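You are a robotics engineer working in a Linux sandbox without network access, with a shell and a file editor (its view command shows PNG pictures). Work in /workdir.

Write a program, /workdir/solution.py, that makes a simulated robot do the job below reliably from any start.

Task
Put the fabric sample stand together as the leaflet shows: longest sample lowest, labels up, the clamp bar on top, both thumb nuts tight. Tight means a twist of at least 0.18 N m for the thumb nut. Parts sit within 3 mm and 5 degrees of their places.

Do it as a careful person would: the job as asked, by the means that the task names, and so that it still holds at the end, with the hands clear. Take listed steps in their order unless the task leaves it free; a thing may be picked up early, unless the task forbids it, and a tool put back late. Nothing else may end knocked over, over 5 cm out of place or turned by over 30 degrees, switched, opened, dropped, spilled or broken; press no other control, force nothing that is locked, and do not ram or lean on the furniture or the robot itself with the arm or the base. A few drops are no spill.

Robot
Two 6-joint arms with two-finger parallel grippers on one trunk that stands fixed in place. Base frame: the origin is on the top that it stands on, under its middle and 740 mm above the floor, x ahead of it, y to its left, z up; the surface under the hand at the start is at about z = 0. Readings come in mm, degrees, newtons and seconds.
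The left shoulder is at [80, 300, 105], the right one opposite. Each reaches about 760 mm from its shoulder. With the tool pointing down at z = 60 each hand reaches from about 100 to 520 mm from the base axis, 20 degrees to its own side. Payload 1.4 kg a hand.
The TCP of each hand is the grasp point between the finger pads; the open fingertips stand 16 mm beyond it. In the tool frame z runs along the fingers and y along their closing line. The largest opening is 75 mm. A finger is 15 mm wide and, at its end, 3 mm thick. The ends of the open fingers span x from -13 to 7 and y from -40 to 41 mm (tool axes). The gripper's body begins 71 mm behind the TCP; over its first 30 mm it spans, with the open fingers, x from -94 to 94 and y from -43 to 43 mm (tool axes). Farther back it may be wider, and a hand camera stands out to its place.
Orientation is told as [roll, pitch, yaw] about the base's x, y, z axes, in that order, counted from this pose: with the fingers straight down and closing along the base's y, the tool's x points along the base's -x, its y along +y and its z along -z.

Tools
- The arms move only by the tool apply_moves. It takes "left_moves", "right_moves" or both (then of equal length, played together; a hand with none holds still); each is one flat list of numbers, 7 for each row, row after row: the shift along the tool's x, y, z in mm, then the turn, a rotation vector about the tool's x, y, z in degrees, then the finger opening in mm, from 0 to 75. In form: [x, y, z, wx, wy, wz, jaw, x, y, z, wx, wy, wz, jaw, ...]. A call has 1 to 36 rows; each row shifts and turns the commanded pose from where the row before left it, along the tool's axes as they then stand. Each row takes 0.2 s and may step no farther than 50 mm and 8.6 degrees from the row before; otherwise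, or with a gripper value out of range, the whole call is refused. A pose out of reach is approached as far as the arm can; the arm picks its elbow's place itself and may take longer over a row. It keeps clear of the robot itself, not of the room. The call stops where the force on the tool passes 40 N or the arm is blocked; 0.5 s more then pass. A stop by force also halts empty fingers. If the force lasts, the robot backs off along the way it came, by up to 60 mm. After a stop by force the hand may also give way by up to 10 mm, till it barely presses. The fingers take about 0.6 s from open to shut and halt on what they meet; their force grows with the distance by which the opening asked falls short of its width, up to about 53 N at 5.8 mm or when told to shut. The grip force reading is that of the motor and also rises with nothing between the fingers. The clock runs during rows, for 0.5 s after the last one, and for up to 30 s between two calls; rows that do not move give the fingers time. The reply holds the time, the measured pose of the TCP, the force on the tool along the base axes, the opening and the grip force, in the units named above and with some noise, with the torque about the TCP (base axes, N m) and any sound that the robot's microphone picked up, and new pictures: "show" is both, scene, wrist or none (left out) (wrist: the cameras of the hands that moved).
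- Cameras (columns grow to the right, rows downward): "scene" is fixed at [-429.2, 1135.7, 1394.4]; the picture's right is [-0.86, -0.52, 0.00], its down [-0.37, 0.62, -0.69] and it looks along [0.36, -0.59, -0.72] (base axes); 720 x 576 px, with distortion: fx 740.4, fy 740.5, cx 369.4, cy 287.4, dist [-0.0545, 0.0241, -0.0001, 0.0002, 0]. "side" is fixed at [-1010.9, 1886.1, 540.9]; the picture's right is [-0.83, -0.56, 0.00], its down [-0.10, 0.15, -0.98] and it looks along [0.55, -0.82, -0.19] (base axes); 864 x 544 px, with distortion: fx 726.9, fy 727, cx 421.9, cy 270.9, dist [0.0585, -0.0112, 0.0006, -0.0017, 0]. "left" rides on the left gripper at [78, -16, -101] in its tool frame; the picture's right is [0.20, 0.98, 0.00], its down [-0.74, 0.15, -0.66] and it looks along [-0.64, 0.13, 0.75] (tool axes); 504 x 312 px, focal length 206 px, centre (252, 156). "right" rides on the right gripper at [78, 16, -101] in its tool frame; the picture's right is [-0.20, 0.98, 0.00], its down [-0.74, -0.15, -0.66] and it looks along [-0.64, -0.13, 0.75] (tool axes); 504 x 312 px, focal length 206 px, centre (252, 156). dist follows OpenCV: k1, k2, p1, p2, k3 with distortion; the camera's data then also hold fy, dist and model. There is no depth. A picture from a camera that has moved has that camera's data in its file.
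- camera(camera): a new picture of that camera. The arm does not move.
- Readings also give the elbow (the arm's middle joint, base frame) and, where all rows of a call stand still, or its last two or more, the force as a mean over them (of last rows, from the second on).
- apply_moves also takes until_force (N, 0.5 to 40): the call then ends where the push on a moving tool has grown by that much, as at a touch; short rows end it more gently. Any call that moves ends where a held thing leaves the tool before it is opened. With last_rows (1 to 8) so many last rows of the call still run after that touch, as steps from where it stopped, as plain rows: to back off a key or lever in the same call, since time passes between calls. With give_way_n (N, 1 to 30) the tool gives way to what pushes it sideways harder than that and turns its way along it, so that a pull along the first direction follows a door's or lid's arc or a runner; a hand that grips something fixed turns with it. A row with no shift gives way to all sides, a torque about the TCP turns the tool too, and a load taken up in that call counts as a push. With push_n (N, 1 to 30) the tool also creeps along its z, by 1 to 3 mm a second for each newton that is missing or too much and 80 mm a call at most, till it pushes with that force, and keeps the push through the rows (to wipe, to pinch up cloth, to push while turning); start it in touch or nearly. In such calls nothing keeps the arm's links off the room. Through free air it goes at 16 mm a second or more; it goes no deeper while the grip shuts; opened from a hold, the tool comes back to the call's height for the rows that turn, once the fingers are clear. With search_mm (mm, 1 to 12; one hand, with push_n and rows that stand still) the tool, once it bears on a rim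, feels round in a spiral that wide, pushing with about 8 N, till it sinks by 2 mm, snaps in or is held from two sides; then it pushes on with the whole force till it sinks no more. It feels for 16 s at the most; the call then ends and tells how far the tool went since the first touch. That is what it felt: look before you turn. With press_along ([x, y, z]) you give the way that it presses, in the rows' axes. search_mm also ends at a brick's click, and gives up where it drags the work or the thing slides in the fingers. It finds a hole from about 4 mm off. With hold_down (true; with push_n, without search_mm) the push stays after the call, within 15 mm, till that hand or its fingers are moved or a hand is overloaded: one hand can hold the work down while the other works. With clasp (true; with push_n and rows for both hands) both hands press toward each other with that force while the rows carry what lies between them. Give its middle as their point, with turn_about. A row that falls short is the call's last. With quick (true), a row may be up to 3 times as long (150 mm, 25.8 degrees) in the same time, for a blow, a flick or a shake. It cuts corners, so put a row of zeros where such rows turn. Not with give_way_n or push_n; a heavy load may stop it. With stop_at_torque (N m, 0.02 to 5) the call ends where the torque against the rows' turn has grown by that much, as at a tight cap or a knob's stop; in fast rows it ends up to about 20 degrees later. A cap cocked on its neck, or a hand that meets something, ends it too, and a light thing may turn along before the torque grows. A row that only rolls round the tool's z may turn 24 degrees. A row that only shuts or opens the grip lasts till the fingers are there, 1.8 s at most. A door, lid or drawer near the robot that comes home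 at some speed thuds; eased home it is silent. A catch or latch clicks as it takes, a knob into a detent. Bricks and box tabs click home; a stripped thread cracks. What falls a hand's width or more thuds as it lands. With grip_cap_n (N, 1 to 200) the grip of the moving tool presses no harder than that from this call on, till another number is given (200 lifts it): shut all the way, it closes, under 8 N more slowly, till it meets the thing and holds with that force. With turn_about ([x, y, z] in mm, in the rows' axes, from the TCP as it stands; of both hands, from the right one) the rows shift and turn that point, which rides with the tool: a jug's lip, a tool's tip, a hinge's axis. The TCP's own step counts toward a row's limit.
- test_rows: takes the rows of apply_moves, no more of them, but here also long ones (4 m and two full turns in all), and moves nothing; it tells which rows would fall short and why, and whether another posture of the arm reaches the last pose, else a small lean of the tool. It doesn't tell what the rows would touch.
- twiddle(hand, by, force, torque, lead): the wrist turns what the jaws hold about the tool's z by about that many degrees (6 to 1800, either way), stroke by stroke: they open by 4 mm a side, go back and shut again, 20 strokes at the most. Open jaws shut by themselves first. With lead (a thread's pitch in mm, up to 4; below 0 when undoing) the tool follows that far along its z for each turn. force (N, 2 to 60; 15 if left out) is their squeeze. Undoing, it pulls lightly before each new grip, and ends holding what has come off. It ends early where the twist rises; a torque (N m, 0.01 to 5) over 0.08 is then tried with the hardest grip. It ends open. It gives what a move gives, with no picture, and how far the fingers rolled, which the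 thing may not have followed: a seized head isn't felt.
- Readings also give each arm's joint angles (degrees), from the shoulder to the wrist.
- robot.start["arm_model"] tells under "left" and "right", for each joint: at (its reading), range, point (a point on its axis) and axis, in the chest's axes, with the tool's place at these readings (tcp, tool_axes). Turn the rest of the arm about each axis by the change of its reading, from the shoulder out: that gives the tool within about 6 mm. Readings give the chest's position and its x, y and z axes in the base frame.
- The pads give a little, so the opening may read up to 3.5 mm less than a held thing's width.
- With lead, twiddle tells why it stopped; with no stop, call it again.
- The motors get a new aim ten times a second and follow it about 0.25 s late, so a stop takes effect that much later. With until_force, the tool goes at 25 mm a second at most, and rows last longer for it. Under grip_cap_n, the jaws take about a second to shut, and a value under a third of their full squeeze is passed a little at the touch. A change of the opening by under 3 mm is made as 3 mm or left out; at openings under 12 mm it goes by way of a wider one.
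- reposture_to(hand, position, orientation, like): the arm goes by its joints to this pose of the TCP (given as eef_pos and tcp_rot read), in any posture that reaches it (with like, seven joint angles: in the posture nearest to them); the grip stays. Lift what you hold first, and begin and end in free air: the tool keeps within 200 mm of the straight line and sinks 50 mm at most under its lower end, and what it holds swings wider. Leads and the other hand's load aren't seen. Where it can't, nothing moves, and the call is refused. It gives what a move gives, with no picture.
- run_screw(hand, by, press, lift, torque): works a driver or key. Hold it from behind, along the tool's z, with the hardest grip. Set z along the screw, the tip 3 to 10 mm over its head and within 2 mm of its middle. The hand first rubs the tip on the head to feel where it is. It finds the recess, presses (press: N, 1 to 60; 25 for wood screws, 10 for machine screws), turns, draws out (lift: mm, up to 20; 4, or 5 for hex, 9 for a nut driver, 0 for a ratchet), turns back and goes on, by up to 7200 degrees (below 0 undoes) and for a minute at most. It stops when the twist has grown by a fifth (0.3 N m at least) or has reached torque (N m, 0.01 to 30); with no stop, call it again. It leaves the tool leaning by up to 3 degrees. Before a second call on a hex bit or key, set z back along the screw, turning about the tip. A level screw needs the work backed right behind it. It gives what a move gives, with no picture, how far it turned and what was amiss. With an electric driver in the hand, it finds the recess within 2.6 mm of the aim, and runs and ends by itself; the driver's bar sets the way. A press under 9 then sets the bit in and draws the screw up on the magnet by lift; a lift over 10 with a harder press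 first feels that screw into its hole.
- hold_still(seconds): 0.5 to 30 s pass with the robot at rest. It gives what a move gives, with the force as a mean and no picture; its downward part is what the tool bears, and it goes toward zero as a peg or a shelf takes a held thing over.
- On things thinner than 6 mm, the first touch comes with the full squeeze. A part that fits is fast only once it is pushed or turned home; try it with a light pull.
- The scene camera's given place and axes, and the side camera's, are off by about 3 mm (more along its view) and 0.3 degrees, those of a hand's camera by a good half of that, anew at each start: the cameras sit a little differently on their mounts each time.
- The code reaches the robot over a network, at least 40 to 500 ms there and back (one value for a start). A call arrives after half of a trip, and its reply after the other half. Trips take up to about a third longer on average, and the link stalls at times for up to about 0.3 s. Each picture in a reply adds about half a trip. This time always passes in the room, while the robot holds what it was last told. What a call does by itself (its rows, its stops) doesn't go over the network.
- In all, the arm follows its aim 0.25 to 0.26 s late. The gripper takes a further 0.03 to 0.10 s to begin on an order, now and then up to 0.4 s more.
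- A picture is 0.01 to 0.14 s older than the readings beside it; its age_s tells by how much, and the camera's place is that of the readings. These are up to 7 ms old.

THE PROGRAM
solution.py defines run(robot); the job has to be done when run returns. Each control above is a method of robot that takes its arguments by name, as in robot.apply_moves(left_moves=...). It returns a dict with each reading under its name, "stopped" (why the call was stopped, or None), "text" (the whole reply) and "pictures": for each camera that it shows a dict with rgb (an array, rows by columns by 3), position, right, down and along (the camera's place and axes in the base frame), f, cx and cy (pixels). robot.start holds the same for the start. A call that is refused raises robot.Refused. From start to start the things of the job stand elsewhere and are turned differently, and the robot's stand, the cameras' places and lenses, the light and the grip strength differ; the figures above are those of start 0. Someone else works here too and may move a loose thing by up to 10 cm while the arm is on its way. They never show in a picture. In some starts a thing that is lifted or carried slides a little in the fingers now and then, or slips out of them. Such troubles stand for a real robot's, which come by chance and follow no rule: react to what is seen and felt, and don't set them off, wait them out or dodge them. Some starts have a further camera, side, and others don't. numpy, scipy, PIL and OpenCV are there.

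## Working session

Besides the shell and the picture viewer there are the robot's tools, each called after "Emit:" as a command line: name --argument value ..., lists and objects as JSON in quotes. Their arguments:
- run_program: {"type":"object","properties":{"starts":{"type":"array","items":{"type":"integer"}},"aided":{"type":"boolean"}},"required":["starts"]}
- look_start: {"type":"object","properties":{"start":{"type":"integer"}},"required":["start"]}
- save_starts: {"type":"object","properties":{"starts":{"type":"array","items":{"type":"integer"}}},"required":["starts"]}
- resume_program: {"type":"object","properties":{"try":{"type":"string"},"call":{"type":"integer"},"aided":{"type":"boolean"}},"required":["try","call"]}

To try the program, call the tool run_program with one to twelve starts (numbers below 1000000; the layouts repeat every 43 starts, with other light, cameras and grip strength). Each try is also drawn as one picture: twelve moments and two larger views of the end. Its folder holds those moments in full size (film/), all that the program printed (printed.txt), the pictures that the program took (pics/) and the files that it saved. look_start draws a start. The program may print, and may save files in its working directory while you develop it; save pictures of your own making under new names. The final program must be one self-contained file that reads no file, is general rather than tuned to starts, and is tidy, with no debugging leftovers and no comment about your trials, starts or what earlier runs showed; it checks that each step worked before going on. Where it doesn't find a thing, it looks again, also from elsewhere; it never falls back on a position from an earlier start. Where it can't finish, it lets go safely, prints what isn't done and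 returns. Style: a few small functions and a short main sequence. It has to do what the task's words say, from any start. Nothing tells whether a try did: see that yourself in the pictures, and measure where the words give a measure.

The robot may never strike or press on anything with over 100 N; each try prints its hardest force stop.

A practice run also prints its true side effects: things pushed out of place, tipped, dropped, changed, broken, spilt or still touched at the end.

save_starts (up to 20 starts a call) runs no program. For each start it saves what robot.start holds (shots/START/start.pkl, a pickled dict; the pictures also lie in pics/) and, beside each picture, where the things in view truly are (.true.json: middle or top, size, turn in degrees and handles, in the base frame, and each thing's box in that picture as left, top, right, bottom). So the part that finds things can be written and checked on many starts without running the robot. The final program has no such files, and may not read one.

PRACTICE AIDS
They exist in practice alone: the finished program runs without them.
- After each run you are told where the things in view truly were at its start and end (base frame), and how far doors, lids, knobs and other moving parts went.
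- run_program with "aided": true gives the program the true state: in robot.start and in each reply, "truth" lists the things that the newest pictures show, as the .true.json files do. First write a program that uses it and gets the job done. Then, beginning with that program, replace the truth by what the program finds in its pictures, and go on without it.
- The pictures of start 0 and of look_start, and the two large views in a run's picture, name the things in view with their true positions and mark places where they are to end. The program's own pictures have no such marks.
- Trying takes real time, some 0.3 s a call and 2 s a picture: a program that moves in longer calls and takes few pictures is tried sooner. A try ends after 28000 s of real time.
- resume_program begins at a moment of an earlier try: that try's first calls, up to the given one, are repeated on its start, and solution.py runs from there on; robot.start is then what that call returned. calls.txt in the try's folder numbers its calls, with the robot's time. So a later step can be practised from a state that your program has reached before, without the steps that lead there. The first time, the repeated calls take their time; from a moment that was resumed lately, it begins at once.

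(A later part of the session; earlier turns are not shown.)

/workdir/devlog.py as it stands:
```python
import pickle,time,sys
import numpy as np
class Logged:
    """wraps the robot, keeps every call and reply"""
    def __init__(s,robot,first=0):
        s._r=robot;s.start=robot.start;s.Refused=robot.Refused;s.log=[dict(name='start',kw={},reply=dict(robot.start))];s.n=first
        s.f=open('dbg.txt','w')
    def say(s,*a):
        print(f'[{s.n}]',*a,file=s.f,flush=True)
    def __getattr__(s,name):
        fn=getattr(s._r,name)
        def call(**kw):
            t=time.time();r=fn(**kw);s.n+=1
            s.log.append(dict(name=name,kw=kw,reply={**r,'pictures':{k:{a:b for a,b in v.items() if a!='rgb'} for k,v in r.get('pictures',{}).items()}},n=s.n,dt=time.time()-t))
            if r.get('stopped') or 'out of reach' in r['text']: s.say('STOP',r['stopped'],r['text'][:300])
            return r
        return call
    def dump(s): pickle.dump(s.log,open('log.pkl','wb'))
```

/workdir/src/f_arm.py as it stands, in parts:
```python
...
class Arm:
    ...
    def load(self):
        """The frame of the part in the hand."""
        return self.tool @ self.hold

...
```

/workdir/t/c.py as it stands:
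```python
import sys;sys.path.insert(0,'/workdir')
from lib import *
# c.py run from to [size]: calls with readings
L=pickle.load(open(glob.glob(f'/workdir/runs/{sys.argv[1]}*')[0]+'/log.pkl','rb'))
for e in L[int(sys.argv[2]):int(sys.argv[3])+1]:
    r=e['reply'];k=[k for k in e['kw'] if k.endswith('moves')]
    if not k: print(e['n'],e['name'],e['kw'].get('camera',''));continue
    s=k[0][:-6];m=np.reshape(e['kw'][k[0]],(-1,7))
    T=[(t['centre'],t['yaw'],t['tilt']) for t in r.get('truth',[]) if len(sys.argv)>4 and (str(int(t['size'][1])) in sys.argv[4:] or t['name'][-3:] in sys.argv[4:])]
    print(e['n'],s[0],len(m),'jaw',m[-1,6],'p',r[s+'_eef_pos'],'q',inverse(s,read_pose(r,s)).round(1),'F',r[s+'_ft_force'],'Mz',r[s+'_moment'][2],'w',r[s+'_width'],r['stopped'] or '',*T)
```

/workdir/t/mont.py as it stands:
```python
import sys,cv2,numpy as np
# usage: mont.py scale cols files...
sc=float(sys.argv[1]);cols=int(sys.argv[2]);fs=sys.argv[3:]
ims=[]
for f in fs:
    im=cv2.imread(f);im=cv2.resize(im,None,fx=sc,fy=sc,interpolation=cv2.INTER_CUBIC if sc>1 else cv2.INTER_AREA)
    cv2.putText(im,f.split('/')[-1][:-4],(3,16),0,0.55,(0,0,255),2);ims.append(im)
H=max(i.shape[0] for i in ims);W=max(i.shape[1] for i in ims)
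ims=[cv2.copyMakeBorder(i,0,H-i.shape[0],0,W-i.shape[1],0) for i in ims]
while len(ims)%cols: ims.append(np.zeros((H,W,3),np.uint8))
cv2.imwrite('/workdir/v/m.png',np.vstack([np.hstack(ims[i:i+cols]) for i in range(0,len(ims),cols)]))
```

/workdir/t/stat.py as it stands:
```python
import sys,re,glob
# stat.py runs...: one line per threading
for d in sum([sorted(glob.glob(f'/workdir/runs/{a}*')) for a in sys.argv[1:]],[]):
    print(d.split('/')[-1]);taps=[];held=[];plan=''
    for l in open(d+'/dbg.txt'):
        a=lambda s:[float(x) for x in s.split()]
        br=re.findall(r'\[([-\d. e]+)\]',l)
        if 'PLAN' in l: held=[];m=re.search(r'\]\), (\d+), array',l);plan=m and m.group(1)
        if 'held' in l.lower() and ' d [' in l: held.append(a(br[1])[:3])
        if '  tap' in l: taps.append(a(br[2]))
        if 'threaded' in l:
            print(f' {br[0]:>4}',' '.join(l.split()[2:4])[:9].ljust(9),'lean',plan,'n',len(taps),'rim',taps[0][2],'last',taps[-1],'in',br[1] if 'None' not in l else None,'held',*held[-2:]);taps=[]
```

Emit:
run_program --starts '[0,184,190,141,143,147,151,163]' --aided true

```text
start 0: the program ran to its end; ended at 585 s after 296 calls; force stops 0; side effects: none; picture: runs/027_start0/film.png
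truly, at the start (base frame, mm): fabric sample middle [326.0, -241.0, 4.0], turned -90.0 degrees; fabric sample middle [351.0, 142.0, 4.0], turned -87.0 degrees; fabric sample middle [382.0, 447.0, 4.0], turned 46.0 degrees; fabric sample middle [361.0, -112.0, 4.0], turned -113.0 degrees; fabric sample middle [425.0, 258.0, 4.0], turned -91.0 degrees; fabric sample middle [448.0, -393.0, 4.0], turned -140.0 degrees; fabric sample middle [239.0, -382.0, 4.0], turned 53.0 degrees; clamp bar middle [121.0, -56.0, 5.0], turned 132.0 degrees; thumb nut middle [84.0, 121.0, 9.0], turned -24.0 degrees; thumb nut middle [500.0, -70.0, 9.0], turned -24.0 degrees; sample stand foot middle [365.0, 20.0, 49.0], turned -90.0 degrees; sample stand leaflet middle [662.0, 22.0, 133.0], turned -90.0 degrees
truly, at the end (base frame, mm): fabric sample middle [326.0, -241.0, 4.0], turned -90.0 degrees; fabric sample middle [351.0, 142.0, 4.0], turned -87.0 degrees; fabric sample middle [382.0, 447.0, 4.0], turned 46.0 degrees; fabric sample middle [361.0, -112.0, 4.0], turned -113.0 degrees; fabric sample middle [425.0, 258.0, 4.0], turned -91.0 degrees; fabric sample middle [448.0, -393.0, 4.0], turned -140.0 degrees; fabric sample middle [239.0, -382.0, 4.0], turned 53.0 degrees; clamp bar middle [121.0, -56.0, 5.0], turned 132.0 degrees; thumb nut middle [405.0, 20.0, 94.0], turned -86.0 degrees; thumb nut middle [463.0, 20.0, 100.0], turned -8.0 degrees; sample stand foot middle [363.0, 20.0, 49.0], turned -90.0 degrees; sample stand leaflet middle [662.0, 22.0, 133.0], turned -90.0 degrees

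start 184: the program ran to its end; ended at 596 s after 300 calls; force stops 0; side effects: none; picture: runs/027_start184/film.png
truly, at the start (base frame, mm): fabric sample middle [362.0, -117.0, 4.0], turned -85.0 degrees; fabric sample middle [419.0, 265.0, 4.0], turned -89.0 degrees; fabric sample middle [249.0, 468.0, 4.0], turned -111.0 degrees; fabric sample middle [434.0, -22.0, 4.0], turned -92.0 degrees; fabric sample middle [468.0, 442.0, 4.0], turned 103.0 degrees; fabric sample middle [620.0, -164.0, 4.0], turned -127.0 degrees; fabric sample middle [232.0, -251.0, 4.0], turned 51.0 degrees; clamp bar middle [284.0, -15.0, 5.0], turned 180.0 degrees; thumb nut middle [318.0, 344.0, 9.0], turned 101.0 degrees; thumb nut middle [400.0, 210.0, 9.0], turned 178.0 degrees; sample stand foot middle [365.0, 120.0, 49.0], turned -90.0 degrees; sample stand leaflet middle [670.0, 128.0, 133.0], turned -90.0 degrees
truly, at the end (base frame, mm): fabric sample middle [362.0, -117.0, 4.0], turned -85.0 degrees; fabric sample middle [419.0, 265.0, 4.0], turned -89.0 degrees; fabric sample middle [249.0, 468.0, 4.0], turned -111.0 degrees; fabric sample middle [434.0, -22.0, 4.0], turned -92.0 degrees; fabric sample middle [468.0, 442.0, 4.0], turned 103.0 degrees; fabric sample middle [620.0, -164.0, 4.0], turned -127.0 degrees; fabric sample middle [232.0, -251.0, 4.0], turned 51.0 degrees; clamp bar middle [284.0, -15.0, 5.0], turned 180.0 degrees; thumb nut middle [465.0, 122.0, 100.0], turned 54.0 degrees; thumb nut middle [407.0, 123.0, 94.0], turned -136.0 degrees; sample stand foot middle [365.0, 125.0, 49.0], turned -92.0 degrees; sample stand leaflet middle [670.0, 128.0, 133.0], turned -90.0 degrees

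start 190: the program ran to its end; ended at 650 s after 349 calls; force stops 0; side effects: none; picture: runs/027_start190/film.png
truly, at the start (base frame, mm): fabric sample middle [577.0, -300.0, 4.0], turned -43.0 degrees; fabric sample middle [335.0, 10.0, 4.0], turned -34.0 degrees; fabric sample middle [191.0, 181.0, 4.0], turned 107.0 degrees; fabric sample middle [528.0, -171.0, 4.0], turned -51.0 degrees; fabric sample middle [264.0, 79.0, 4.0], turned -40.0 degrees; fabric sample middle [771.0, -252.0, 4.0], turned 117.0 degrees; fabric sample middle [349.0, -549.0, 4.0], turned -20.0 degrees; clamp bar middle [254.0, -346.0, 5.0], turned -159.0 degrees; thumb nut middle [148.0, -143.0, 9.0], turned 100.0 degrees; thumb nut middle [175.0, -42.0, 9.0], turned -142.0 degrees; sample stand foot middle [385.0, -152.0, 49.0], turned -45.0 degrees; sample stand leaflet middle [561.0, 125.0, 133.0], turned -44.0 degrees
truly, at the end (base frame, mm): fabric sample middle [577.0, -300.0, 4.0], turned -43.0 degrees; fabric sample middle [335.0, 10.0, 4.0], turned -34.0 degrees; fabric sample middle [191.0, 181.0, 4.0], turned 107.0 degrees; fabric sample middle [528.0, -171.0, 4.0], turned -51.0 degrees; fabric sample middle [264.0, 79.0, 4.0], turned -40.0 degrees; fabric sample middle [771.0, -252.0, 4.0], turned 117.0 degrees; fabric sample middle [349.0, -549.0, 4.0], turned -20.0 degrees; clamp bar middle [254.0, -346.0, 5.0], turned -159.0 degrees; thumb nut middle [456.0, -81.0, 100.0], turned 11.0 degrees; thumb nut middle [414.0, -121.0, 94.0], turned -172.0 degrees; sample stand foot middle [384.0, -150.0, 49.0], turned -47.0 degrees; sample stand leaflet middle [561.0, 125.0, 133.0], turned -44.0 degrees; model trunk middle [-103.0, 491.0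, 16.0], turned -45.0 degrees
neither arm can get at the second thumb nut

start 141: the program ran to its end; ended at 496 s after 250 calls; force stops 0; side effects: none; picture: runs/027_start141/film.png
truly, at the start (base frame, mm): fabric sample middle [362.0, -117.0, 4.0], turned -85.0 degrees; fabric sample middle [419.0, 265.0, 4.0], turned -89.0 degrees; fabric sample middle [249.0, 468.0, 4.0], turned -111.0 degrees; fabric sample middle [434.0, -22.0, 4.0], turned -92.0 degrees; fabric sample middle [468.0, 442.0, 4.0], turned 103.0 degrees; fabric sample middle [620.0, -164.0, 4.0], turned -127.0 degrees; fabric sample middle [232.0, -251.0, 4.0], turned 51.0 degrees; clamp bar middle [284.0, -15.0, 5.0], turned 180.0 degrees; thumb nut middle [318.0, 344.0, 9.0], turned 101.0 degrees; thumb nut middle [400.0, 210.0, 9.0], turned 178.0 degrees; sample stand foot middle [365.0, 120.0, 49.0], turned -90.0 degrees; sample stand leaflet middle [670.0, 128.0, 133.0], turned -90.0 degrees
truly, at the end (base frame, mm): fabric sample middle [362.0, -117.0, 4.0], turned -85.0 degrees; fabric sample middle [419.0, 265.0, 4.0], turned -89.0 degrees; fabric sample middle [249.0, 468.0, 4.0], turned -111.0 degrees; fabric sample middle [434.0, -22.0, 4.0], turned -92.0 degrees; fabric sample middle [468.0, 442.0, 4.0], turned 103.0 degrees; fabric sample middle [620.0, -164.0, 4.0], turned -127.0 degrees; fabric sample middle [232.0, -251.0, 4.0], turned 51.0 degrees; clamp bar middle [284.0, -15.0, 5.0], turned 180.0 degrees; thumb nut middle [466.0, 119.0, 100.0], turned 55.0 degrees; thumb nut middle [408.0, 120.0, 94.0], turned -136.0 degrees; sample stand foot middle [366.0, 120.0, 49.0], turned -91.0 degrees; sample stand leaflet middle [670.0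, 128.0, 133.0], turned -90.0 degrees

start 143: the program ran to its end; ended at 528 s after 273 calls; force stops 0; side effects: none; picture: runs/027_start143/film.png
truly, at the start (base frame, mm): fabric sample middle [353.0, -576.0, 4.0], turned 169.0 degrees; fabric sample middle [133.0, -122.0, 4.0], turned 23.0 degrees; fabric sample middle [341.0, 235.0, 4.0], turned -59.0 degrees; fabric sample middle [423.0, -354.0, 4.0], turned -74.0 degrees; fabric sample middle [382.0, -3.0, 4.0], turned 74.0 degrees; fabric sample middle [484.0, -621.0, 4.0], turned -139.0 degrees; fabric sample middle [125.0, -422.0, 4.0], turned -8.0 degrees; clamp bar middle [213.0, -298.0, 5.0], turned 74.0 degrees; thumb nut middle [447.0, 94.0, 9.0], turned 107.0 degrees; thumb nut middle [249.0, 123.0, 9.0], turned -81.0 degrees; model tree middle [340.0, 620.0, 32.0], turned -90.0 degrees; model trunk middle [475.0, 620.0, 16.0], turned -90.0 degrees; sample stand foot middle [365.0, -180.0, 49.0], turned -90.0 degrees
truly, at the end (base frame, mm): fabric sample middle [353.0, -576.0, 4.0], turned 169.0 degrees; fabric sample middle [133.0, -122.0, 4.0], turned 23.0 degrees; fabric sample middle [341.0, 235.0, 4.0], turned -59.0 degrees; fabric sample middle [423.0, -354.0, 4.0], turned -74.0 degrees; fabric sample middle [382.0, -3.0, 4.0], turned 74.0 degrees; fabric sample middle [484.0, -621.0, 4.0], turned -139.0 degrees; fabric sample middle [125.0, -422.0, 4.0], turned -8.0 degrees; clamp bar middle [213.0, -298.0, 5.0], turned 74.0 degrees; thumb nut middle [406.0, -178.0, 94.0], turned 77.0 degrees; thumb nut middle [464.0, -178.0, 100.0], turned -124.0 degrees; sample stand foot middle [364.0, -178.0, 49.0], turned -90.0 degrees; sample stand leaflet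 middle [664.0, -192.0, 133.0], turned -93.0 degrees; model armchair middle [255.0, 620.0, 26.0], turned -90.0 degrees; model tree middle [340.0, 620.0, 32.0], turned -90.0 degrees; model trunk middle [475.0, 620.0, 16.0], turned -90.0 degrees; model side table middle [340.0, 705.0, 23.0], turned -90.0 degrees

start 147: the program ran to its end; ended at 495 s after 279 calls; force stops 0; side effects: none; picture: runs/027_start147/film.png
truly, at the start (base frame, mm): fabric sample middle [577.0, -300.0, 4.0], turned -43.0 degrees; fabric sample middle [335.0, 10.0, 4.0], turned -34.0 degrees; fabric sample middle [191.0, 181.0, 4.0], turned 107.0 degrees; fabric sample middle [528.0, -171.0, 4.0], turned -51.0 degrees; fabric sample middle [264.0, 79.0, 4.0], turned -40.0 degrees; fabric sample middle [771.0, -252.0, 4.0], turned 117.0 degrees; fabric sample middle [349.0, -549.0, 4.0], turned -20.0 degrees; clamp bar middle [254.0, -346.0, 5.0], turned -159.0 degrees; thumb nut middle [148.0, -143.0, 9.0], turned 100.0 degrees; thumb nut middle [175.0, -42.0, 9.0], turned -142.0 degrees; sample stand foot middle [385.0, -152.0, 49.0], turned -45.0 degrees; sample stand leaflet middle [561.0, 125.0, 133.0], turned -44.0 degrees
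truly, at the end (base frame, mm): fabric sample middle [577.0, -300.0, 4.0], turned -43.0 degrees; fabric sample middle [335.0, 10.0, 4.0], turned -34.0 degrees; fabric sample middle [191.0, 181.0, 4.0], turned 107.0 degrees; fabric sample middle [528.0, -171.0, 4.0], turned -51.0 degrees; fabric sample middle [263.0, 82.0, 4.0], turned -42.0 degrees; fabric sample middle [771.0, -252.0, 4.0], turned 117.0 degrees; fabric sample middle [349.0, -549.0, 4.0], turned -20.0 degrees; clamp bar middle [254.0, -346.0, 5.0], turned -159.0 degrees; thumb nut middle [456.0, -81.0, 100.0], turned 13.0 degrees; thumb nut middle [252.0, 18.0, 13.0], turned 62.0 degrees; sample stand foot middle [385.0, -152.0, 49.0], turned -45.0 degrees; sample stand leaflet middle [561.0, 125.0, 133.0], turned -44.0 degrees
the right arm was stopped
the right arm was stopped
neither arm can get at the second thumb nut
neither arm can get at the second thumb nut
the fingers didn't close on the second thumb nut as they should
the fingers didn't close on the second thumb nut as they should
the fingers didn't close on the second thumb nut as they should
the fingers didn't close on the second thumb nut as they should
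the fingers didn't close on the second thumb nut as they should
the fingers didn't close on the second thumb nut as they should
the fingers didn't close on the second thumb nut as they should
the fingers didn't close on the second thumb nut as they should
the second thumb nut isn't where it was
neither arm can get at the second thumb nut
Traceback (most recent call last):
  File "solution.py", line 1600, in run
    try: main(R)
         ~~~~^^^
  File "solution.py", line 1637, in main
    for nut in w.parts[-2:]: job.assemble(nut)
                             ~~~~~~~~~~~~^^^^^
  File "solution.py", line 1506, in assemble
    raise Trouble(f"the {part.name} isn't on the stand")
<run_path>.Trouble: the second thumb nut isn't on the stand

start 151: the program ran to its end; ended at 538 s after 256 calls; force stops 0; side effects: none; picture: runs/027_start151/film.png
truly, at the start (base frame, mm): fabric sample middle [315.0, -418.0, 4.0], turned -78.0 degrees; fabric sample middle [326.0, -56.0, 4.0], turned 83.0 degrees; fabric sample middle [167.0, 62.0, 4.0], turned 109.0 degrees; fabric sample middle [414.0, -301.0, 4.0], turned 79.0 degrees; fabric sample middle [422.0, 85.0, 4.0], turned -82.0 degrees; fabric sample middle [521.0, -565.0, 4.0], turned 138.0 degrees; fabric sample middle [246.0, -608.0, 4.0], turned -119.0 degrees; clamp bar middle [238.0, -312.0, 5.0], turned -81.0 degrees; thumb nut middle [148.0, -74.0, 9.0], turned -166.0 degrees; thumb nut middle [490.0, -93.0, 9.0], turned -127.0 degrees; sample stand foot middle [365.0, -180.0, 49.0], turned -90.0 degrees; sample stand leaflet middle [670.0, -216.0, 133.0], turned -95.0 degrees; model trunk middle [475.0, 620.0, 16.0], turned -90.0 degrees
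truly, at the end (base frame, mm): fabric sample middle [315.0, -418.0, 4.0], turned -78.0 degrees; fabric sample middle [326.0, -56.0, 4.0], turned 83.0 degrees; fabric sample middle [167.0, 62.0, 4.0], turned 109.0 degrees; fabric sample middle [414.0, -301.0, 4.0], turned 79.0 degrees; fabric sample middle [422.0, 85.0, 4.0], turned -82.0 degrees; fabric sample middle [521.0, -565.0, 4.0], turned 138.0 degrees; fabric sample middle [246.0, -608.0, 4.0], turned -119.0 degrees; clamp bar middle [238.0, -312.0, 5.0], turned -81.0 degrees; thumb nut middle [405.0, -179.0, 94.0], turned 134.0 degrees; thumb nut middle [463.0, -178.0, 100.0], turned -65.0 degrees; sample stand foot middle [363.0, -179.0, 49.0], turned -90.0 degrees; sample stand leaflet middle [670.0, -216.0, 133.0], turned -95.0 degrees

start 163: the program ran to its end; ended at 232 s after 162 calls; force stops 0; side effects: none; picture: runs/027_start163/film.png
truly, at the start (base frame, mm): fabric sample middle [543.0, -311.0, 4.0], turned -45.0 degrees; fabric sample middle [214.0, -127.0, 4.0], turned 138.0 degrees; fabric sample middle [141.0, 204.0, 4.0], turned 143.0 degrees; fabric sample middle [513.0, -209.0, 4.0], turned -50.0 degrees; fabric sample middle [221.0, 53.0, 4.0], turned -73.0 degrees; fabric sample middle [805.0, -216.0, 4.0], turned 179.0 degrees; fabric sample middle [296.0, -477.0, 4.0], turned 45.0 degrees; clamp bar middle [661.0, -429.0, 5.0], turned 172.0 degrees; thumb nut middle [95.0, -51.0, 9.0], turned 113.0 degrees; thumb nut middle [329.0, 16.0, 9.0], turned 79.0 degrees; sample stand leaflet middle [586.0, 71.0, 133.0], turned -42.0 degrees; sample stand foot middle [385.0, -152.0, 49.0], turned -45.0 degrees
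truly, at the end (base frame, mm): fabric sample middle [543.0, -311.0, 4.0], turned -45.0 degrees; fabric sample middle [214.0, -127.0, 4.0], turned 138.0 degrees; fabric sample middle [141.0, 204.0, 4.0], turned 143.0 degrees; fabric sample middle [513.0, -209.0, 4.0], turned -50.0 degrees; fabric sample middle [221.0, 53.0, 4.0], turned -73.0 degrees; fabric sample middle [805.0, -216.0, 4.0], turned 179.0 degrees; fabric sample middle [296.0, -477.0, 4.0], turned 45.0 degrees; clamp bar middle [661.0, -429.0, 5.0], turned 172.0 degrees; thumb nut middle [95.0, -51.0, 9.0], turned 113.0 degrees; thumb nut middle [456.0, -81.0, 100.0], turned 53.0 degrees; sample stand foot middle [386.0, -152.0, 49.0], turned -45.0 degrees; sample stand leaflet middle [586.0, 71.0, 133.0], turned -42.0 degrees
the right arm was stopped
the right arm was stopped
the right arm was stopped
the right arm was stopped
the right arm was stopped
the right arm was stopped
the right arm was stopped
the right arm was stopped
the right arm was stopped
the right arm was stopped
the right arm was stopped
the right arm was stopped
the right arm was stopped
the right arm was stopped
Traceback (most recent call last):
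  File "solution.py", line 1600, in run
    try: main(R)
         ~~~~^^^
  File "solution.py", line 1637, in main
    for nut in w.parts[-2:]: job.assemble(nut)
                             ~~~~~~~~~~~~^^^^^
  File "solution.py", line 1506, in assemble
    raise Trouble(f"the {part.name} isn't on the stand")
<run_path>.Trouble: the second thumb nut isn't on the stand
```

```bash
cd /workdir; tail -qn1 runs/027*/dbg.txt | cut -c1-40 | tr '\n' ' '; echo; python3 t/stat.py 027 | cut -c1-110; for s in 0 184 143 151; do echo $s $(grep STROKE runs/027_start$s/dbg.txt | tail -3 | cut -d' ' -f3-); grep "PROBE" runs/027_start$s/dbg.txt | cut -d' ' -f3- | sed 's/\[(100.0[^)]*), /[/;s/, (100.0[^)]*)//' | cut -c1-150; done
```

```text
[296] END t=479 clock 585.4 [('left', ar [250] END t=386 clock 496.1 [('left', ar [273] END t=437 clock 527.8 [('left', ar [279] END t=424 clock 494.6 [('left', ar [256] END t=440 clock 537.6 [('left', ar [162] END t=211 clock 232.0 [('left', ar [300] END t=463 clock 595.5 [('left', ar [349] END t=532 clock 649.7 [('left', ar 
027_start0
   69 right fir lean 33 n 11 rim 0.4 last [3.4, -0.2, 0.2] in None held [-0.3, 0.1, -0.5]
   92 right fir lean 33 n 6 rim 0.7 last [-1.2, -2.1, -5.3] in  0.3 -1.1  0.2 held [-0.3, 0.1, -0.5]
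  114 right sec lean 24 n 3 rim -1.1 last [1.8, -0.5, -7.3] in  1.5 -0.9 -1.1 held [0.5, -0.0, 0.3]
027_start141
   37 left firs lean 20 n 2 rim -0.0 last [-0.7, -0.3, -5.8] in -0.3 -0.5 -0.  held [0.2, 0.5, 0.4]
   57 left seco lean 15 n 3 rim -0.2 last [-0.3, -0.6, -5.9] in -0.7 -0.  -0.2 held [0.3, 0.1, 0.3]
027_start143
   46 right fir lean 15 n 6 rim -1.2 last [-0.5, -1.3, -6.8] in -0.6 -1.4 -1.3 held [-1.5, 0.4, -0.7]
   80 right sec lean 28 n 9 rim -0.4 last [-1.5, 0.2, -5.5] in -2.2 -0.4 -0.5 held [-0.8, -0.1, -1.4]
027_start147
  131 right fir lean 20 n 7 rim -0.8 last [0.8, 0.9, -6.4] in  0.4  0.2 -0.7 held [0.9, 0.2, 0.7]
027_start151
   45 right fir lean 15 n 3 rim -0.7 last [-0.1, -1.4, -6.1] in -0.6 -0.9 -0.8 held [0.4, -0.4, 0.4]
   63 right sec lean 8 n 2 rim -0.8 last [0.6, 0.0, -6.2] in  0.4 -0.6 -0.8 held [0.4, -0.1, 0.3]
027_start163
   48 right fir lean 20 n 2 rim 0.0 last [-0.1, 0.1, -5.8] in  0.4 -0.   0.  held [0.2, 0.3, 0.3]
027_start184
   78 left firs lean 15 n 7 rim 0.2 last [-0.2, -0.3, -5.5] in -1.   0.1  0.4 held [-0.0, -0.1, 0.2]
  107 left seco lean 15 n 4 rim -0.5 last [0.6, 1.1, -6.5] in -0.   0.9 -0.5 held [0.1, -0.0, 0.2]
027_start190
  123 right fir lean 20 n 2 rim -0.6 last [0.1, 0.9, -6.4] in -0.2  0.3 -0.6 held [0.7, -0.4, 0.6]
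  156 right sec lean 15 n 3 rim -0.8 last [0.8, -0.9, -6.6] in  0.6 -1.2 -0.8 held [0.1, 0.1, 0.3]
0 20 0.08 [(95.0, -166.0), (100.0, -8.0)] 21 0.05 [(95.0, 104.0), (100.0, -8.0)] 22 0.04 [(94.0, 14.0), (100.0, -8.0)]
right 32 0 [404.8  23.   89.9] [-0.05, 0.1, 0.03, 0.04, -0.01, 0.08, 0.21] [(94.0, -75.0)]
right 32 0 [404.8  22.3  91.1] [-0.09, 0.65, 0.22, 0.68, 0.27, 0.73, 0.19] [(94.0, -86.0)]
right 32 0 [405.1  23.2  90.3] [-0.13, 0.68, 0.26, 0.68, 0.22, 0.65, 0.2] [(94.0, -86.0)]
right 32 0 [404.8  23.5  90.6] [-0.09, 0.65, 0.28, 0.65, 0.28, 0.69, 0.23] [(94.0, -86.0)]
right 20 0 [404.9  22.4  92.1] [-0.05, 0.6, 0.17, 0.5, 'S'] [(94.0, -86.0)]
right 26 0 [404.8  22.8  92. ] [-0.11, 0.65, 0.13, 0.57, 0.15, 'S'] [(94.0, -85.0)]
right 20 4 [404.9  23.2  96.4] [-0.16, 0.58, 0.16, 0.45, 'S'] [(94.0, -86.0)]
right 20 -3 [404.6  23.9  88.2] [-0.05, 0.71, 0.26, 0.6, 0.27, 0.63, 0.22] [(94.0, -86.0)]
stop 0.2 stopped in row 15 (right hand): the held thing left the tool; the commanded pose is now the measured one 0.01 -41.0 [(94.0, -86.0)]
stop 0.3 stopped in row 15 (right hand): the held thing left the tool; the commanded pose is now the measured one 0.04 -44.0 [(94.0, -83.0)]
stop 0.45 stopped in row 5 (right hand): the torque grew by the amount asked; the commanded pose is now the measured one -0.11 31.0 [(94.0, -86.0)]
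184 20 0.05 [(100.0, 56.0), (95.0, 147.0)] 21 0.06 [(100.0, 56.0), (95.0, 58.0)] 22 0.04 [(100.0, 56.0), (94.0, -31.0)]
left 32 0 [406.2 121.5  88.6] [-0.05, 0.04, 0.04, 0.04, 0.05, 0.06, 0.16] [(94.0, -118.0)]
left 32 0 [405.4 121.3  87.4] [-0.04, 0.27, 0.61, 0.28, 0.68, 0.24, 0.64] [(94.0, -137.0)]
left 32 0 [405.5 123.3  88.5] [-0.12, 0.28, 0.62, 0.32, 0.69, 0.33, 0.63] [(94.0, -137.0)]
left 32 0 [405.1 123.9  87.3] [0.02, 0.28, 0.73, 0.3, 0.74, 0.32, 0.7] [(94.0, -137.0)]
left 12 0 [403.2 124.1  89.7] [-0.05, 0.24, 0.74, 0.26, 0.79, 0.24, 0.79] [(94.0, -137.0)]
left 20 0 [403.7 123.4  89.6] [-0.05, 0.26, 0.82, 0.23, 0.81, 0.28, 0.65] [(94.0, -137.0)]
left 26 0 [404.9 123.7  88.5] [0.02, 0.28, 0.84, 0.29, 0.74, 0.25, 0.59] [(94.0, -137.0)]
left 12 4 [403.2 123.9  93.9] [-0.06, 0.2, 0.85, 0.27, 0.79, 0.31, 0.04] [(94.0, -136.0)]
left 12 -3 [403.8 124.3  85.4] [-0.03, 0.39, 0.78, 0.43, 0.77, 0.4, 0.76] [(94.0, -137.0)]
stop 0.2 stopped in row 4 (left hand): the torque grew by the amount asked; the commanded pose is now the measured one -0.26 41.0 [(94.0, -137.0)]
stop 0.3 stopped in row 5 (left hand): the torque grew by the amount asked; the commanded pose is now the measured one -0.26 41.0 [(94.0, -137.0)]
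stop 0.45 stopped in row 8 (left hand): the torque grew by the amount asked; the commanded pose is now the measured one -0.31 18.0 [(94.0, -136.0)]
143 20 0.06 [(95.0, -8.0), (100.0, -124.0)] 21 0.07 [(95.0, -98.0), (100.0, -124.0)] 22 0.02 [(94.0, 172.0), (100.0, -124.0)]
right 32 0 [ 406.1 -178.9   87.4] [-0.05, 0.07, 0.08, 0.08, 0.08, 0.12, 0.28] [(94.0, 83.0)]
right 32 0 [ 406.5 -178.1   87.4] [-0.02, 0.52, 0.18, 0.53, 0.3, 0.55, 0.31] [(94.0, 77.0)]
right 32 0 [ 406.3 -178.7   87.3] [-0.21, 0.52, 0.21, 0.57, 0.22, 0.56, 0.22] [(94.0, 77.0)]
right 32 0 [ 406.  -178.3   87.5] [-0.3, 0.56, 0.3, 0.57, 0.31, 0.59, 0.28] [(94.0, 77.0)]
right 12 0 [ 404.4 -180.1   88.6] [-0.07, 0.59, 0.24, 0.58, 0.36, 'S'] [(94.0, 79.0)]
right 20 0 [ 405.8 -178.9   88.5] [0.0, 0.53, 0.21, 0.52, 0.23, 0.52, 0.21] [(94.0, 77.0)]
right 26 0 [ 405.8 -179.    87.5] [-0.03, 0.49, 0.26, 0.48, 0.29, 0.52, 0.31] [(94.0, 77.0)]
right 12 4 [ 404.7 -179.7   92.8] [-0.08, 0.55, 0.36, 0.03, 'S'] [(94.0, 77.0)]
right 12 -3 [ 404.4 -179.9   86.2] [-0.16, 0.62, 0.21, 0.71, 0.38, 0.09, 'S'] [(94.0, 78.0)]
stop 0.2 stopped in row 4 (right hand): the torque grew by the amount asked; the commanded pose is now the measured one -0.2 41.0 [(94.0, 77.0)]
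stop 0.3 stopped in row 4 (right hand): the torque grew by the amount asked; the commanded pose is now the measured one -0.28 39.0 [(94.0, 77.0)]
stop 0.45 stopped in row 5 (right hand): the torque grew by the amount asked; the commanded pose is now the measured one -0.11 37.0 [(94.0, 77.0)]
151 20 0.07 [(95.0, 51.0), (100.0, -65.0)] 21 0.05 [(95.0, -39.0), (100.0, -65.0)] 22 0.03 [(94.0, -129.0), (100.0, -65.0)]
right 32 0 [ 407.2 -180.2   87.6] [-0.06, 0.03, 0.03, 0.01, 0.03, 0.12, 0.24] [(94.0, 142.0)]
right 32 0 [ 407.1 -180.3   87.9] [-0.1, 0.59, 0.26, 0.65, 0.26, 0.64, 0.25] [(94.0, 134.0)]
right 32 0 [ 407.1 -179.8   87.8] [-0.17, 0.58, 0.22, 0.64, 0.23, 0.65, 0.23] [(94.0, 134.0)]
right 32 0 [ 406.8 -180.    87.4] [-0.21, 0.56, 0.26, 0.67, 0.29, 0.6, 0.3] [(94.0, 134.0)]
right 12 0 [ 405.3 -181.4   89. ] [-0.2, 0.62, 0.18, 0.72, 0.17, 0.73, 0.21] [(94.0, 134.0)]
right 20 0 [ 406.5 -180.7   88.1] [-0.09, 0.63, 0.22, 0.72, 0.25, 0.63, 0.25] [(94.0, 134.0)]
right 26 0 [ 406.3 -179.6   87.6] [-0.1, 0.56, 0.32, 0.66, 0.26, 0.6, 0.25] [(94.0, 134.0)]
right 12 4 [ 404.9 -180.9   93.5] [-0.21, 0.62, 0.13, 0.67, 0.19, 0.72, 0.16] [(94.0, 134.0)]
right 12 -3 [ 405.  -181.2   85.9] [-0.06, 0.57, 0.35, 0.75, 0.36, 0.72, 0.34] [(94.0, 134.0)]
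stop 0.2 None 0.19 -41.0 [(94.0, 134.0)]
stop 0.3 stopped in row 5 (right hand): the torque grew by the amount asked; the commanded pose is now the measured one -0.22 37.0 [(94.0, 134.0)]
stop 0.45 None 0.15 -41.0 [(94.0, 134.0)]
```

```bash
cd /workdir && grep -v "  tap\|  obs\|  open M\|STROKE" runs/027_start147/dbg.txt | cut -c1-330 | sed -n '8,24p'; grep -v "  tap\|  obs\|  open M\|STROKE" runs/027_start163/dbg.txt | cut -c1-330 | sed -n '8,13p'
```

```text
[133] PLAN t=257 second thumb nut [172.6 -42.6   0.    0.2] ('mount', 'right', 0.0, array([   0.4,    0.6,    0. , -120. ]), 15, array([ 42. ,   0. ,  91.5, -75. ]))
[138]  over [-0.1  0.3 23.6  0.1  0.2  0. ] [172.6 -42.7   0.    0.2] [([456.0, -81.0, 100.0], 13.0, 0), ([175.0, -42.0, 9.0], -142.0, 0)]
[140]   grip 25.8 56.3 tip [173.1 -40.9   1.6] F [1.0, -1.7, 5.1] M [-0.02, 0.05, 0.0]
[141]   held d [-0.2  0.4  0.1 -0.  -0.  -0. ] [16.  1.] holes 0 tip [1.4 1.7 1.3] load [172.4 -42.7   0.1   0.2] [([456.0, -81.0, 100.0], 13.0, 0), ([175.0, -42.0, 9.0], -142.0, 0)]
[142] STOP stopped in row 6 (right hand): the held thing left the tool; the commanded pose is now the measured one clock: 271.4
left_eef_pos: [279.1, 300.6, 131.5]
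left_tcp_rot: [1.0, -18.2, -2.8]
left_ft_force: [-0.5, 0.2, 0.8]
left_moment: [-0.01, -0.01, -0.03]
left_width: 75.0
left_finger_force: 0.0
left_joint angles: [0.5, -18.9, 0.0, 118.5, 62.3, 90.3, -2.2]
left_elbow: [-5.9, 301.0, 355.0]
right_eef_pos: [
[142] TROUBLE the right arm was stopped
[148] PLAN t=274 second thumb nut [167.8 -40.9   0.   -0. ] ('mount', 'right', 0.0, array([   0.4,    0.6,    0. , -120. ]), 15, array([ 42. ,   0. ,  91.5, -75. ]))
[153]  over [-0.8  0.1 22.8 -0.2  0.1  0.2] [167.8 -41.2   0.    0.3] [([456.0, -81.0, 100.0], 13.0, 0), ([170.0, -41.0, 9.0], -127.0, 0)]
[50] PLAN t=108 second thumb nut [ 93.3 -50.7   0.   -0. ] ('mount', 'right', 0.3, array([ -0.7,   0.7,   0. , -45. ]), 20, array([  42. ,    0. ,   91.5, -150. ]))
[55]  over [ 0.9  0.3 23.  -0.2 -0.3 -0.1] [ 93.2 -50.5   0.   -0.1] [([95.0, -51.0, 9.0], 113.0, 0), ([456.0, -81.0, 100.0], 53.0, 0)]
[56] STOP None clock: 97.8
left_eef_pos: [295.5, 301.0, 134.8]
left_tcp_rot: [-0.4, -21.3, 2.5]
left_ft_force: [0.8, -1.1, 0.7]
```

```bash
cd /workdir && sed -i "s/s.say('STOP',r\['stopped'\],r\['text'\]\[:300\])/s.say('STOP',r['stopped'],' '.join(l for l in r['text'].split('\\\\n') if not l.startswith(('left_','right_','chest','clock')))[:300])/" devlog.py && python3 - <<'E'
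import pickle,glob,collections
C=collections.Counter()
for f in glob.glob('runs/02[67]*/log.pkl'):
    for e in pickle.load(open(f,'rb'))[1:]:
        for l in e['reply']['text'].split('\n'):
            if not l.startswith(('left_','right_','chest','clock')): C[l[:150]]+=1
for k,v in C.most_common(14): print(v,k)
E
python3 t/c.py 027_start147 139 147 nut | cut -c1-220;  python3 t/c.py 027_start147 153 162 nut | cut -c1-220; python3 t/c.py 027_start163 54 57 nut | cut -c1-220; grep "PLAN\|TROUBLE" runs/027_start147/dbg.txt | cut -c1-150 | head -12; grep "PLAN\|TROUBLE\|lost" runs/027_start190/dbg.txt | cut -c1-150 | sed -n '12,50p' | awk 'NR%3==0'
```

```text
645 right joints allow a turn about the tool's z of: [170.0, -70.0]
624 right joints allow a turn about the tool's z of: [70.0, -170.0]
537 right joints allow a turn about the tool's z of: [130.0, -110.0]
428 taken
376 left joints allow a turn about the tool's z of: [150.0, -90.0]
364 left joints allow a turn about the tool's z of: [170.0, -70.0]
239 left joints allow a turn about the tool's z of: [70.0, -170.0]
174 right joints allow a turn about the tool's z of: [120.0, -120.0]
86 left joints allow a turn about the tool's z of: [120.0, -120.0]
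59 right joints allow a turn about the tool's z of: [10.0, -230.0]
44 right joints allow a turn about the tool's z of: [120.0, -110.0]
39 right joints allow a turn about the tool's z of: [110.0, -130.0]
37 left joints allow a turn about the tool's z of: [140.0, -100.0]
36 left joints allow a turn about the tool's z of: [130.0, -120.0]
139 r 6 jaw 44.6 p [172.0, -33.6, 23.1] q [ 68.3   2.  125.9  34.8  -3.9  -7.5] F [0.6, 0.5, 3.2] Mz -0.04 w 43.7  ([456.0, -81.0, 100.0], 13.0, 0) ([175.0, -42.0, 9.0], -142.0, 0)
140 r 3 jaw 0.0 p [172.4, -33.6, 23.0] q [ 68.3   2.1 125.9  34.8  -4.   -7.4] F [1.0, -1.7, 5.1] Mz 0.0 w 25.8  ([456.0, -81.0, 100.0], 13.0, 0) ([175.0, -42.0, 9.0], -142.0, 0)
141 camera right
142 r 6 jaw 0.0 p [170.5, -37.6, 60.6] q [ 68.3  -1.2 120.1  44.6  -3.9  -7.2] F [-0.8, -0.1, -1.7] Mz -0.03 w 0.0 stopped in row 6 (right hand): the held thing left the tool; the commanded pose is now the measured one (
143 r 3 jaw 18.0 p [170.8, -38.6, 60.1] q [ 68.2  -1.1 120.1  44.7  -3.9  -7.2] F [0.1, 0.2, 0.2] Mz -0.03 w 17.9  ([456.0, -81.0, 100.0], 13.0, 0) ([170.0, -41.0, 9.0], -127.0, 0)
144 r 6 jaw 18.0 p [169.2, -42.6, 98.1] q [ 68.1  -3.  113.   54.4  -3.7  -7. ] F [-0.8, 0.3, -1.0] Mz 0.0 w 17.9  ([456.0, -81.0, 100.0], 13.0, 0) ([170.0, -41.0, 9.0], -127.0, 0)
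145 reposture_to 
146 r 6 jaw 75.0 p [143.5, -6.1, 194.2] q [75.8  3.2 84.9 75.  -3.1 -0.1] F [-0.3, -1.4, -0.4] Mz -0.02 w 74.8  ([456.0, -81.0, 100.0], 13.0, 0) ([170.0, -41.0, 9.0], -127.0, 0)
147 camera right
153 r 6 jaw 44.6 p [167.1, -34.1, 44.1] q [ 69.4  -0.  122.9  40.2  -4.5  -8.3] F [-0.6, 0.8, 0.5] Mz 0.0 w 44.8  ([456.0, -81.0, 100.0], 13.0, 0) ([170.0, -41.0, 9.0], -127.0, 0)
154 r 6 jaw 44.6 p [166.8, -32.8, 24.3] q [ 69.4   1.7 126.   35.1  -4.2  -8.2] F [-0.4, 0.4, 1.0] Mz -0.03 w 44.8  ([456.0, -81.0, 100.0], 13.0, 0) ([170.0, -41.0, 9.0], -127.0, 0)
155 r 3 jaw 0.0 p [166.6, -32.4, 24.2] q [ 69.4   1.6 126.1  35.   -4.1  -8.2] F [1.4, 0.5, 3.6] Mz -0.02 w 25.8  ([456.0, -81.0, 100.0], 13.0, 0) ([169.0, -40.0, 9.0], -128.0, 0)
156 camera right
157 r 6 jaw 0.0 p [165.4, -36.1, 62.2] q [ 69.3  -1.3 119.8  45.1  -3.9  -7.9] F [-0.1, -0.5, -2.2] Mz -0.01 w 25.8  ([456.0, -81.0, 100.0], 13.0, 0) ([167.0, -43.0, 46.0], -128.0, 1)
158 r 8 jaw 0.0 p [296.9, -34.7, 120.9] q [ 49.2  12.1  91.6  59.5  -5.  -11.1] F [-1.2, -1.8, -2.0] Mz 0.02 w 0.0 stopped in row 4 (right hand): the held thing left the tool; the commanded pose is now the measured one (
159 r 3 jaw 18.0 p [296.2, -34.6, 121.2] q [ 49.3  12.1  91.5  59.7  -5.  -11.1] F [0.0, 0.3, -1.0] Mz 0.0 w 17.9  ([456.0, -81.0, 100.0], 13.0, 0) ([252.0, 15.0, 14.0], 71.0, 148)
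160 r 4 jaw 18.0 p [296.6, -38.2, 142.5] q [ 49.1  12.2  86.5  65.1  -5.6 -11.4] F [-2.1, -1.1, -0.5] Mz 0.06 w 17.9  ([456.0, -81.0, 100.0], 13.0, 0) ([252.0, 15.0, 14.0], 71.0, 148)
161 reposture_to 
162 r 6 jaw 75.0 p [329.7, -119.7, 195.0] q [35.4  2.6 86.2 69.3 -3.2  0.1] F [-0.4, 0.1, -0.9] Mz 0.0 w 74.5  ([456.0, -81.0, 100.0], 13.0, 0) ([252.0, 15.0, 14.0], 71.0, 148)
54 camera right
55 r 6 jaw 44.6 p [81.9, -31.8, 43.9] q [ 81.9  -7.3 130.2  40.5  17.3  52.4] F [1.1, 0.3, 0.5] Mz -0.03 w 43.8  ([95.0, -51.0, 9.0], 113.0, 0) ([456.0, -81.0, 100.0], 53.0, 0)
56 r 6 jaw 44.6 p [81.6, -30.7, 38.0] q [ 82.   -6.7 131.1  38.9  17.4  52.5] F [-0.4, 0.5, 0.5] Mz -0.04 w 43.8  ([95.0, -51.0, 9.0], 113.0, 0) ([456.0, -81.0, 100.0], 53.0, 0)
57 r 6 jaw 44.6 p [77.4, -36.3, 70.0] q [ 82.2  -9.3 125.6  48.1  18.2  53.1] F [0.3, 0.4, -0.1] Mz -0.04 w 43.8  ([95.0, -51.0, 9.0], 113.0, 0) ([456.0, -81.0, 100.0], 53.0, 0)
[104] PLAN t=207 first thumb nut [ 145.  -143.3    0.     0. ] ('mount', 'right', 0.7, array([ -0.5,   0.9,   0. , -60. ]), 20, array([ 100. ,    0. ,
[133] PLAN t=257 second thumb nut [172.6 -42.6   0.    0.2] ('mount', 'right', 0.0, array([   0.4,    0.6,    0. , -120. ]), 15, array([ 42. ,   0. , 
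[142] TROUBLE the right arm was stopped
[148] PLAN t=274 second thumb nut [167.8 -40.9   0.   -0. ] ('mount', 'right', 0.0, array([   0.4,    0.6,    0. , -120. ]), 15, array([ 42. ,   0. , 
[158] TROUBLE the right arm was stopped
[164] PLAN t=294 second thumb nut [252.3  16.1   0.   -0. ] None
[164] TROUBLE neither arm can get at the second thumb nut
[171] PLAN t=304 second thumb nut [249.4  12.7   0.    0. ] None
[171] TROUBLE neither arm can get at the second thumb nut
[176] PLAN t=311 second thumb nut [250.1  13.    0.   -0. ] ('mount', 'right', 3.2, array([  0.3,  -0.3,   0. , 135. ]), 8, array([42. ,  0. , 91.5, 3
[186] TROUBLE the fingers didn't close on the second thumb nut as they should
[189] PLAN t=325 second thumb nut [250.3  12.9   0.   -0. ] ('mount', 'right', 3.2, array([  0.3,  -0.3,   0. , 135. ]), 8, array([42. ,  0. , 91.5, 3
[35]   obs scene dcam 0.0 0.0 foot teal gree red  grey clam firs | lost navy beig
[44]   obs right dcam 0.4 0.1 foot navy teal gree yell red  | lost beig
[50]   obs scene dcam 0.0 0.0 foot navy teal gree yell red  grey clam firs | lost beig
[59]   obs left dcam 0.3 0.1 foot teal | lost beig
[65]   obs scene dcam 0.0 0.0 foot navy teal gree yell red  grey clam firs | lost beig
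[74]   obs right dcam 0.7 0.1 foot navy teal yell? grey clam | lost beig
[80]   obs scene dcam 0.0 0.0 foot navy teal gree yell red  grey clam firs | lost beig
[87]   obs right dcam 0.1 0.1 foot navy yell grey | lost beig
[93]   obs scene dcam 0.0 0.0 foot navy teal gree yell red  grey clam firs | lost beig
[100]   obs right dcam 0.4 0.2 navy yell | lost beig
[104]   obs scene dcam 0.0 0.0 foot navy teal gree yell red  grey clam firs | lost beig
[108]   obs right dcam 0.6 0.2 teal gree red  firs | lost beig
[125] TROUBLE neither arm can get at the second thumb nut
```

```bash
cd /workdir && python3 - <<'E'
import pickle,glob,collections,re
C=collections.Counter()
for f in glob.glob('runs/02[67]*/log.pkl'):
    for e in pickle.load(open(f,'rb'))[1:]:
        for l in e['reply']['text'].split('\n'):
            if not l.startswith(('left_','right_','chest','clock')) and 'joints allow' not in l: C[re.sub(r'\d+','#',l[:260])]+=1
for k,v in C.most_common(20): print(v,k)
L=pickle.load(open('runs/027_start163/log.pkl','rb'));print(L[56]['reply']['text'][:400]);print(list(L[56]['reply']))
E
ls runs/027_start147/pics | tail -3; python3 t/mont.py 1 3 runs/027_start147/d0178.jpg runs/027_start147/d0180.jpg runs/027_start190/d0050.jpg
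```

```text
428 taken
14 right hand out of reach, approached as far as the arm can: row # (row #: the arm would meet the robot's body; short by #.# mm and #.# degrees)
10 stopped in row # (right hand): the held thing left the tool; the commanded pose is now the measured one
7 stopped in row # (right hand): the torque grew by the amount asked; the commanded pose is now the measured one
5 stopped in row # (left hand): the torque grew by the amount asked; the commanded pose is now the measured one
clock: 97.8
left_eef_pos: [295.5, 301.0, 134.8]
left_tcp_rot: [-0.4, -21.3, 2.5]
left_ft_force: [0.8, -1.1, 0.7]
left_moment: [0.0, 0.05, 0.01]
left_width: 75.0
left_finger_force: 0.1
left_joint angles: [-0.3, -18.2, 0.0, 117.7, 59.2, 90.4, 2.0]
left_elbow: [-3.2, 299.9, 356.0]
right_eef_pos: [81.6, -30.7, 38.0]
right_tcp_rot: [-3.4, -23.7, 137.7]
right_ft_force: [-0.4, 0.5, 0.5]
right_moment: [-0
['stopped', 'text', 'clock', 'left_eef_pos', 'left_tcp_rot', 'left_ft_force', 'left_moment', 'left_width', 'left_finger_force', 'left_joint angles', 'left_elbow', 'right_eef_pos', 'right_tcp_rot', 'right_ft_force', 'right_moment', 'right_width', 'right_finger_force', 'right_joint angles', 'right_elbow', 'right hand out of reach, approached as far as the arm can', "right joints allow a turn about the tool's z of", 'chest position', 'chest axes', 'truth', 'pictures']
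303_left.png
304_scene.json
304_scene.png[ WARN:0@0.011] global loadsave.cpp:275 findDecoder imread_('runs/027_start147/d0178.jpg'): can't open/read file: check file path/integrity
Traceback (most recent call last):
  File "/workdir/t/mont.py", line 6, in <module>
    im=cv2.imread(f);im=cv2.resize(im,None,fx=sc,fy=sc,interpolation=cv2.INTER_CUBIC if sc>1 else cv2.INTER_AREA)
                        ~~~~~~~~~~^^^^^^^^^^^^^^^^^^^^^^^^^^^^^^^^^^^^^^^^^^^^^^^^^^^^^^^^^^^^^^^^^^^^^^^^^^^^^^^
cv2.error: OpenCV(4.12.0) /io/opencv/modules/imgproc/src/resize.cpp:4208: error: (-215:Assertion failed) !ssize.empty() in function 'resize'
```

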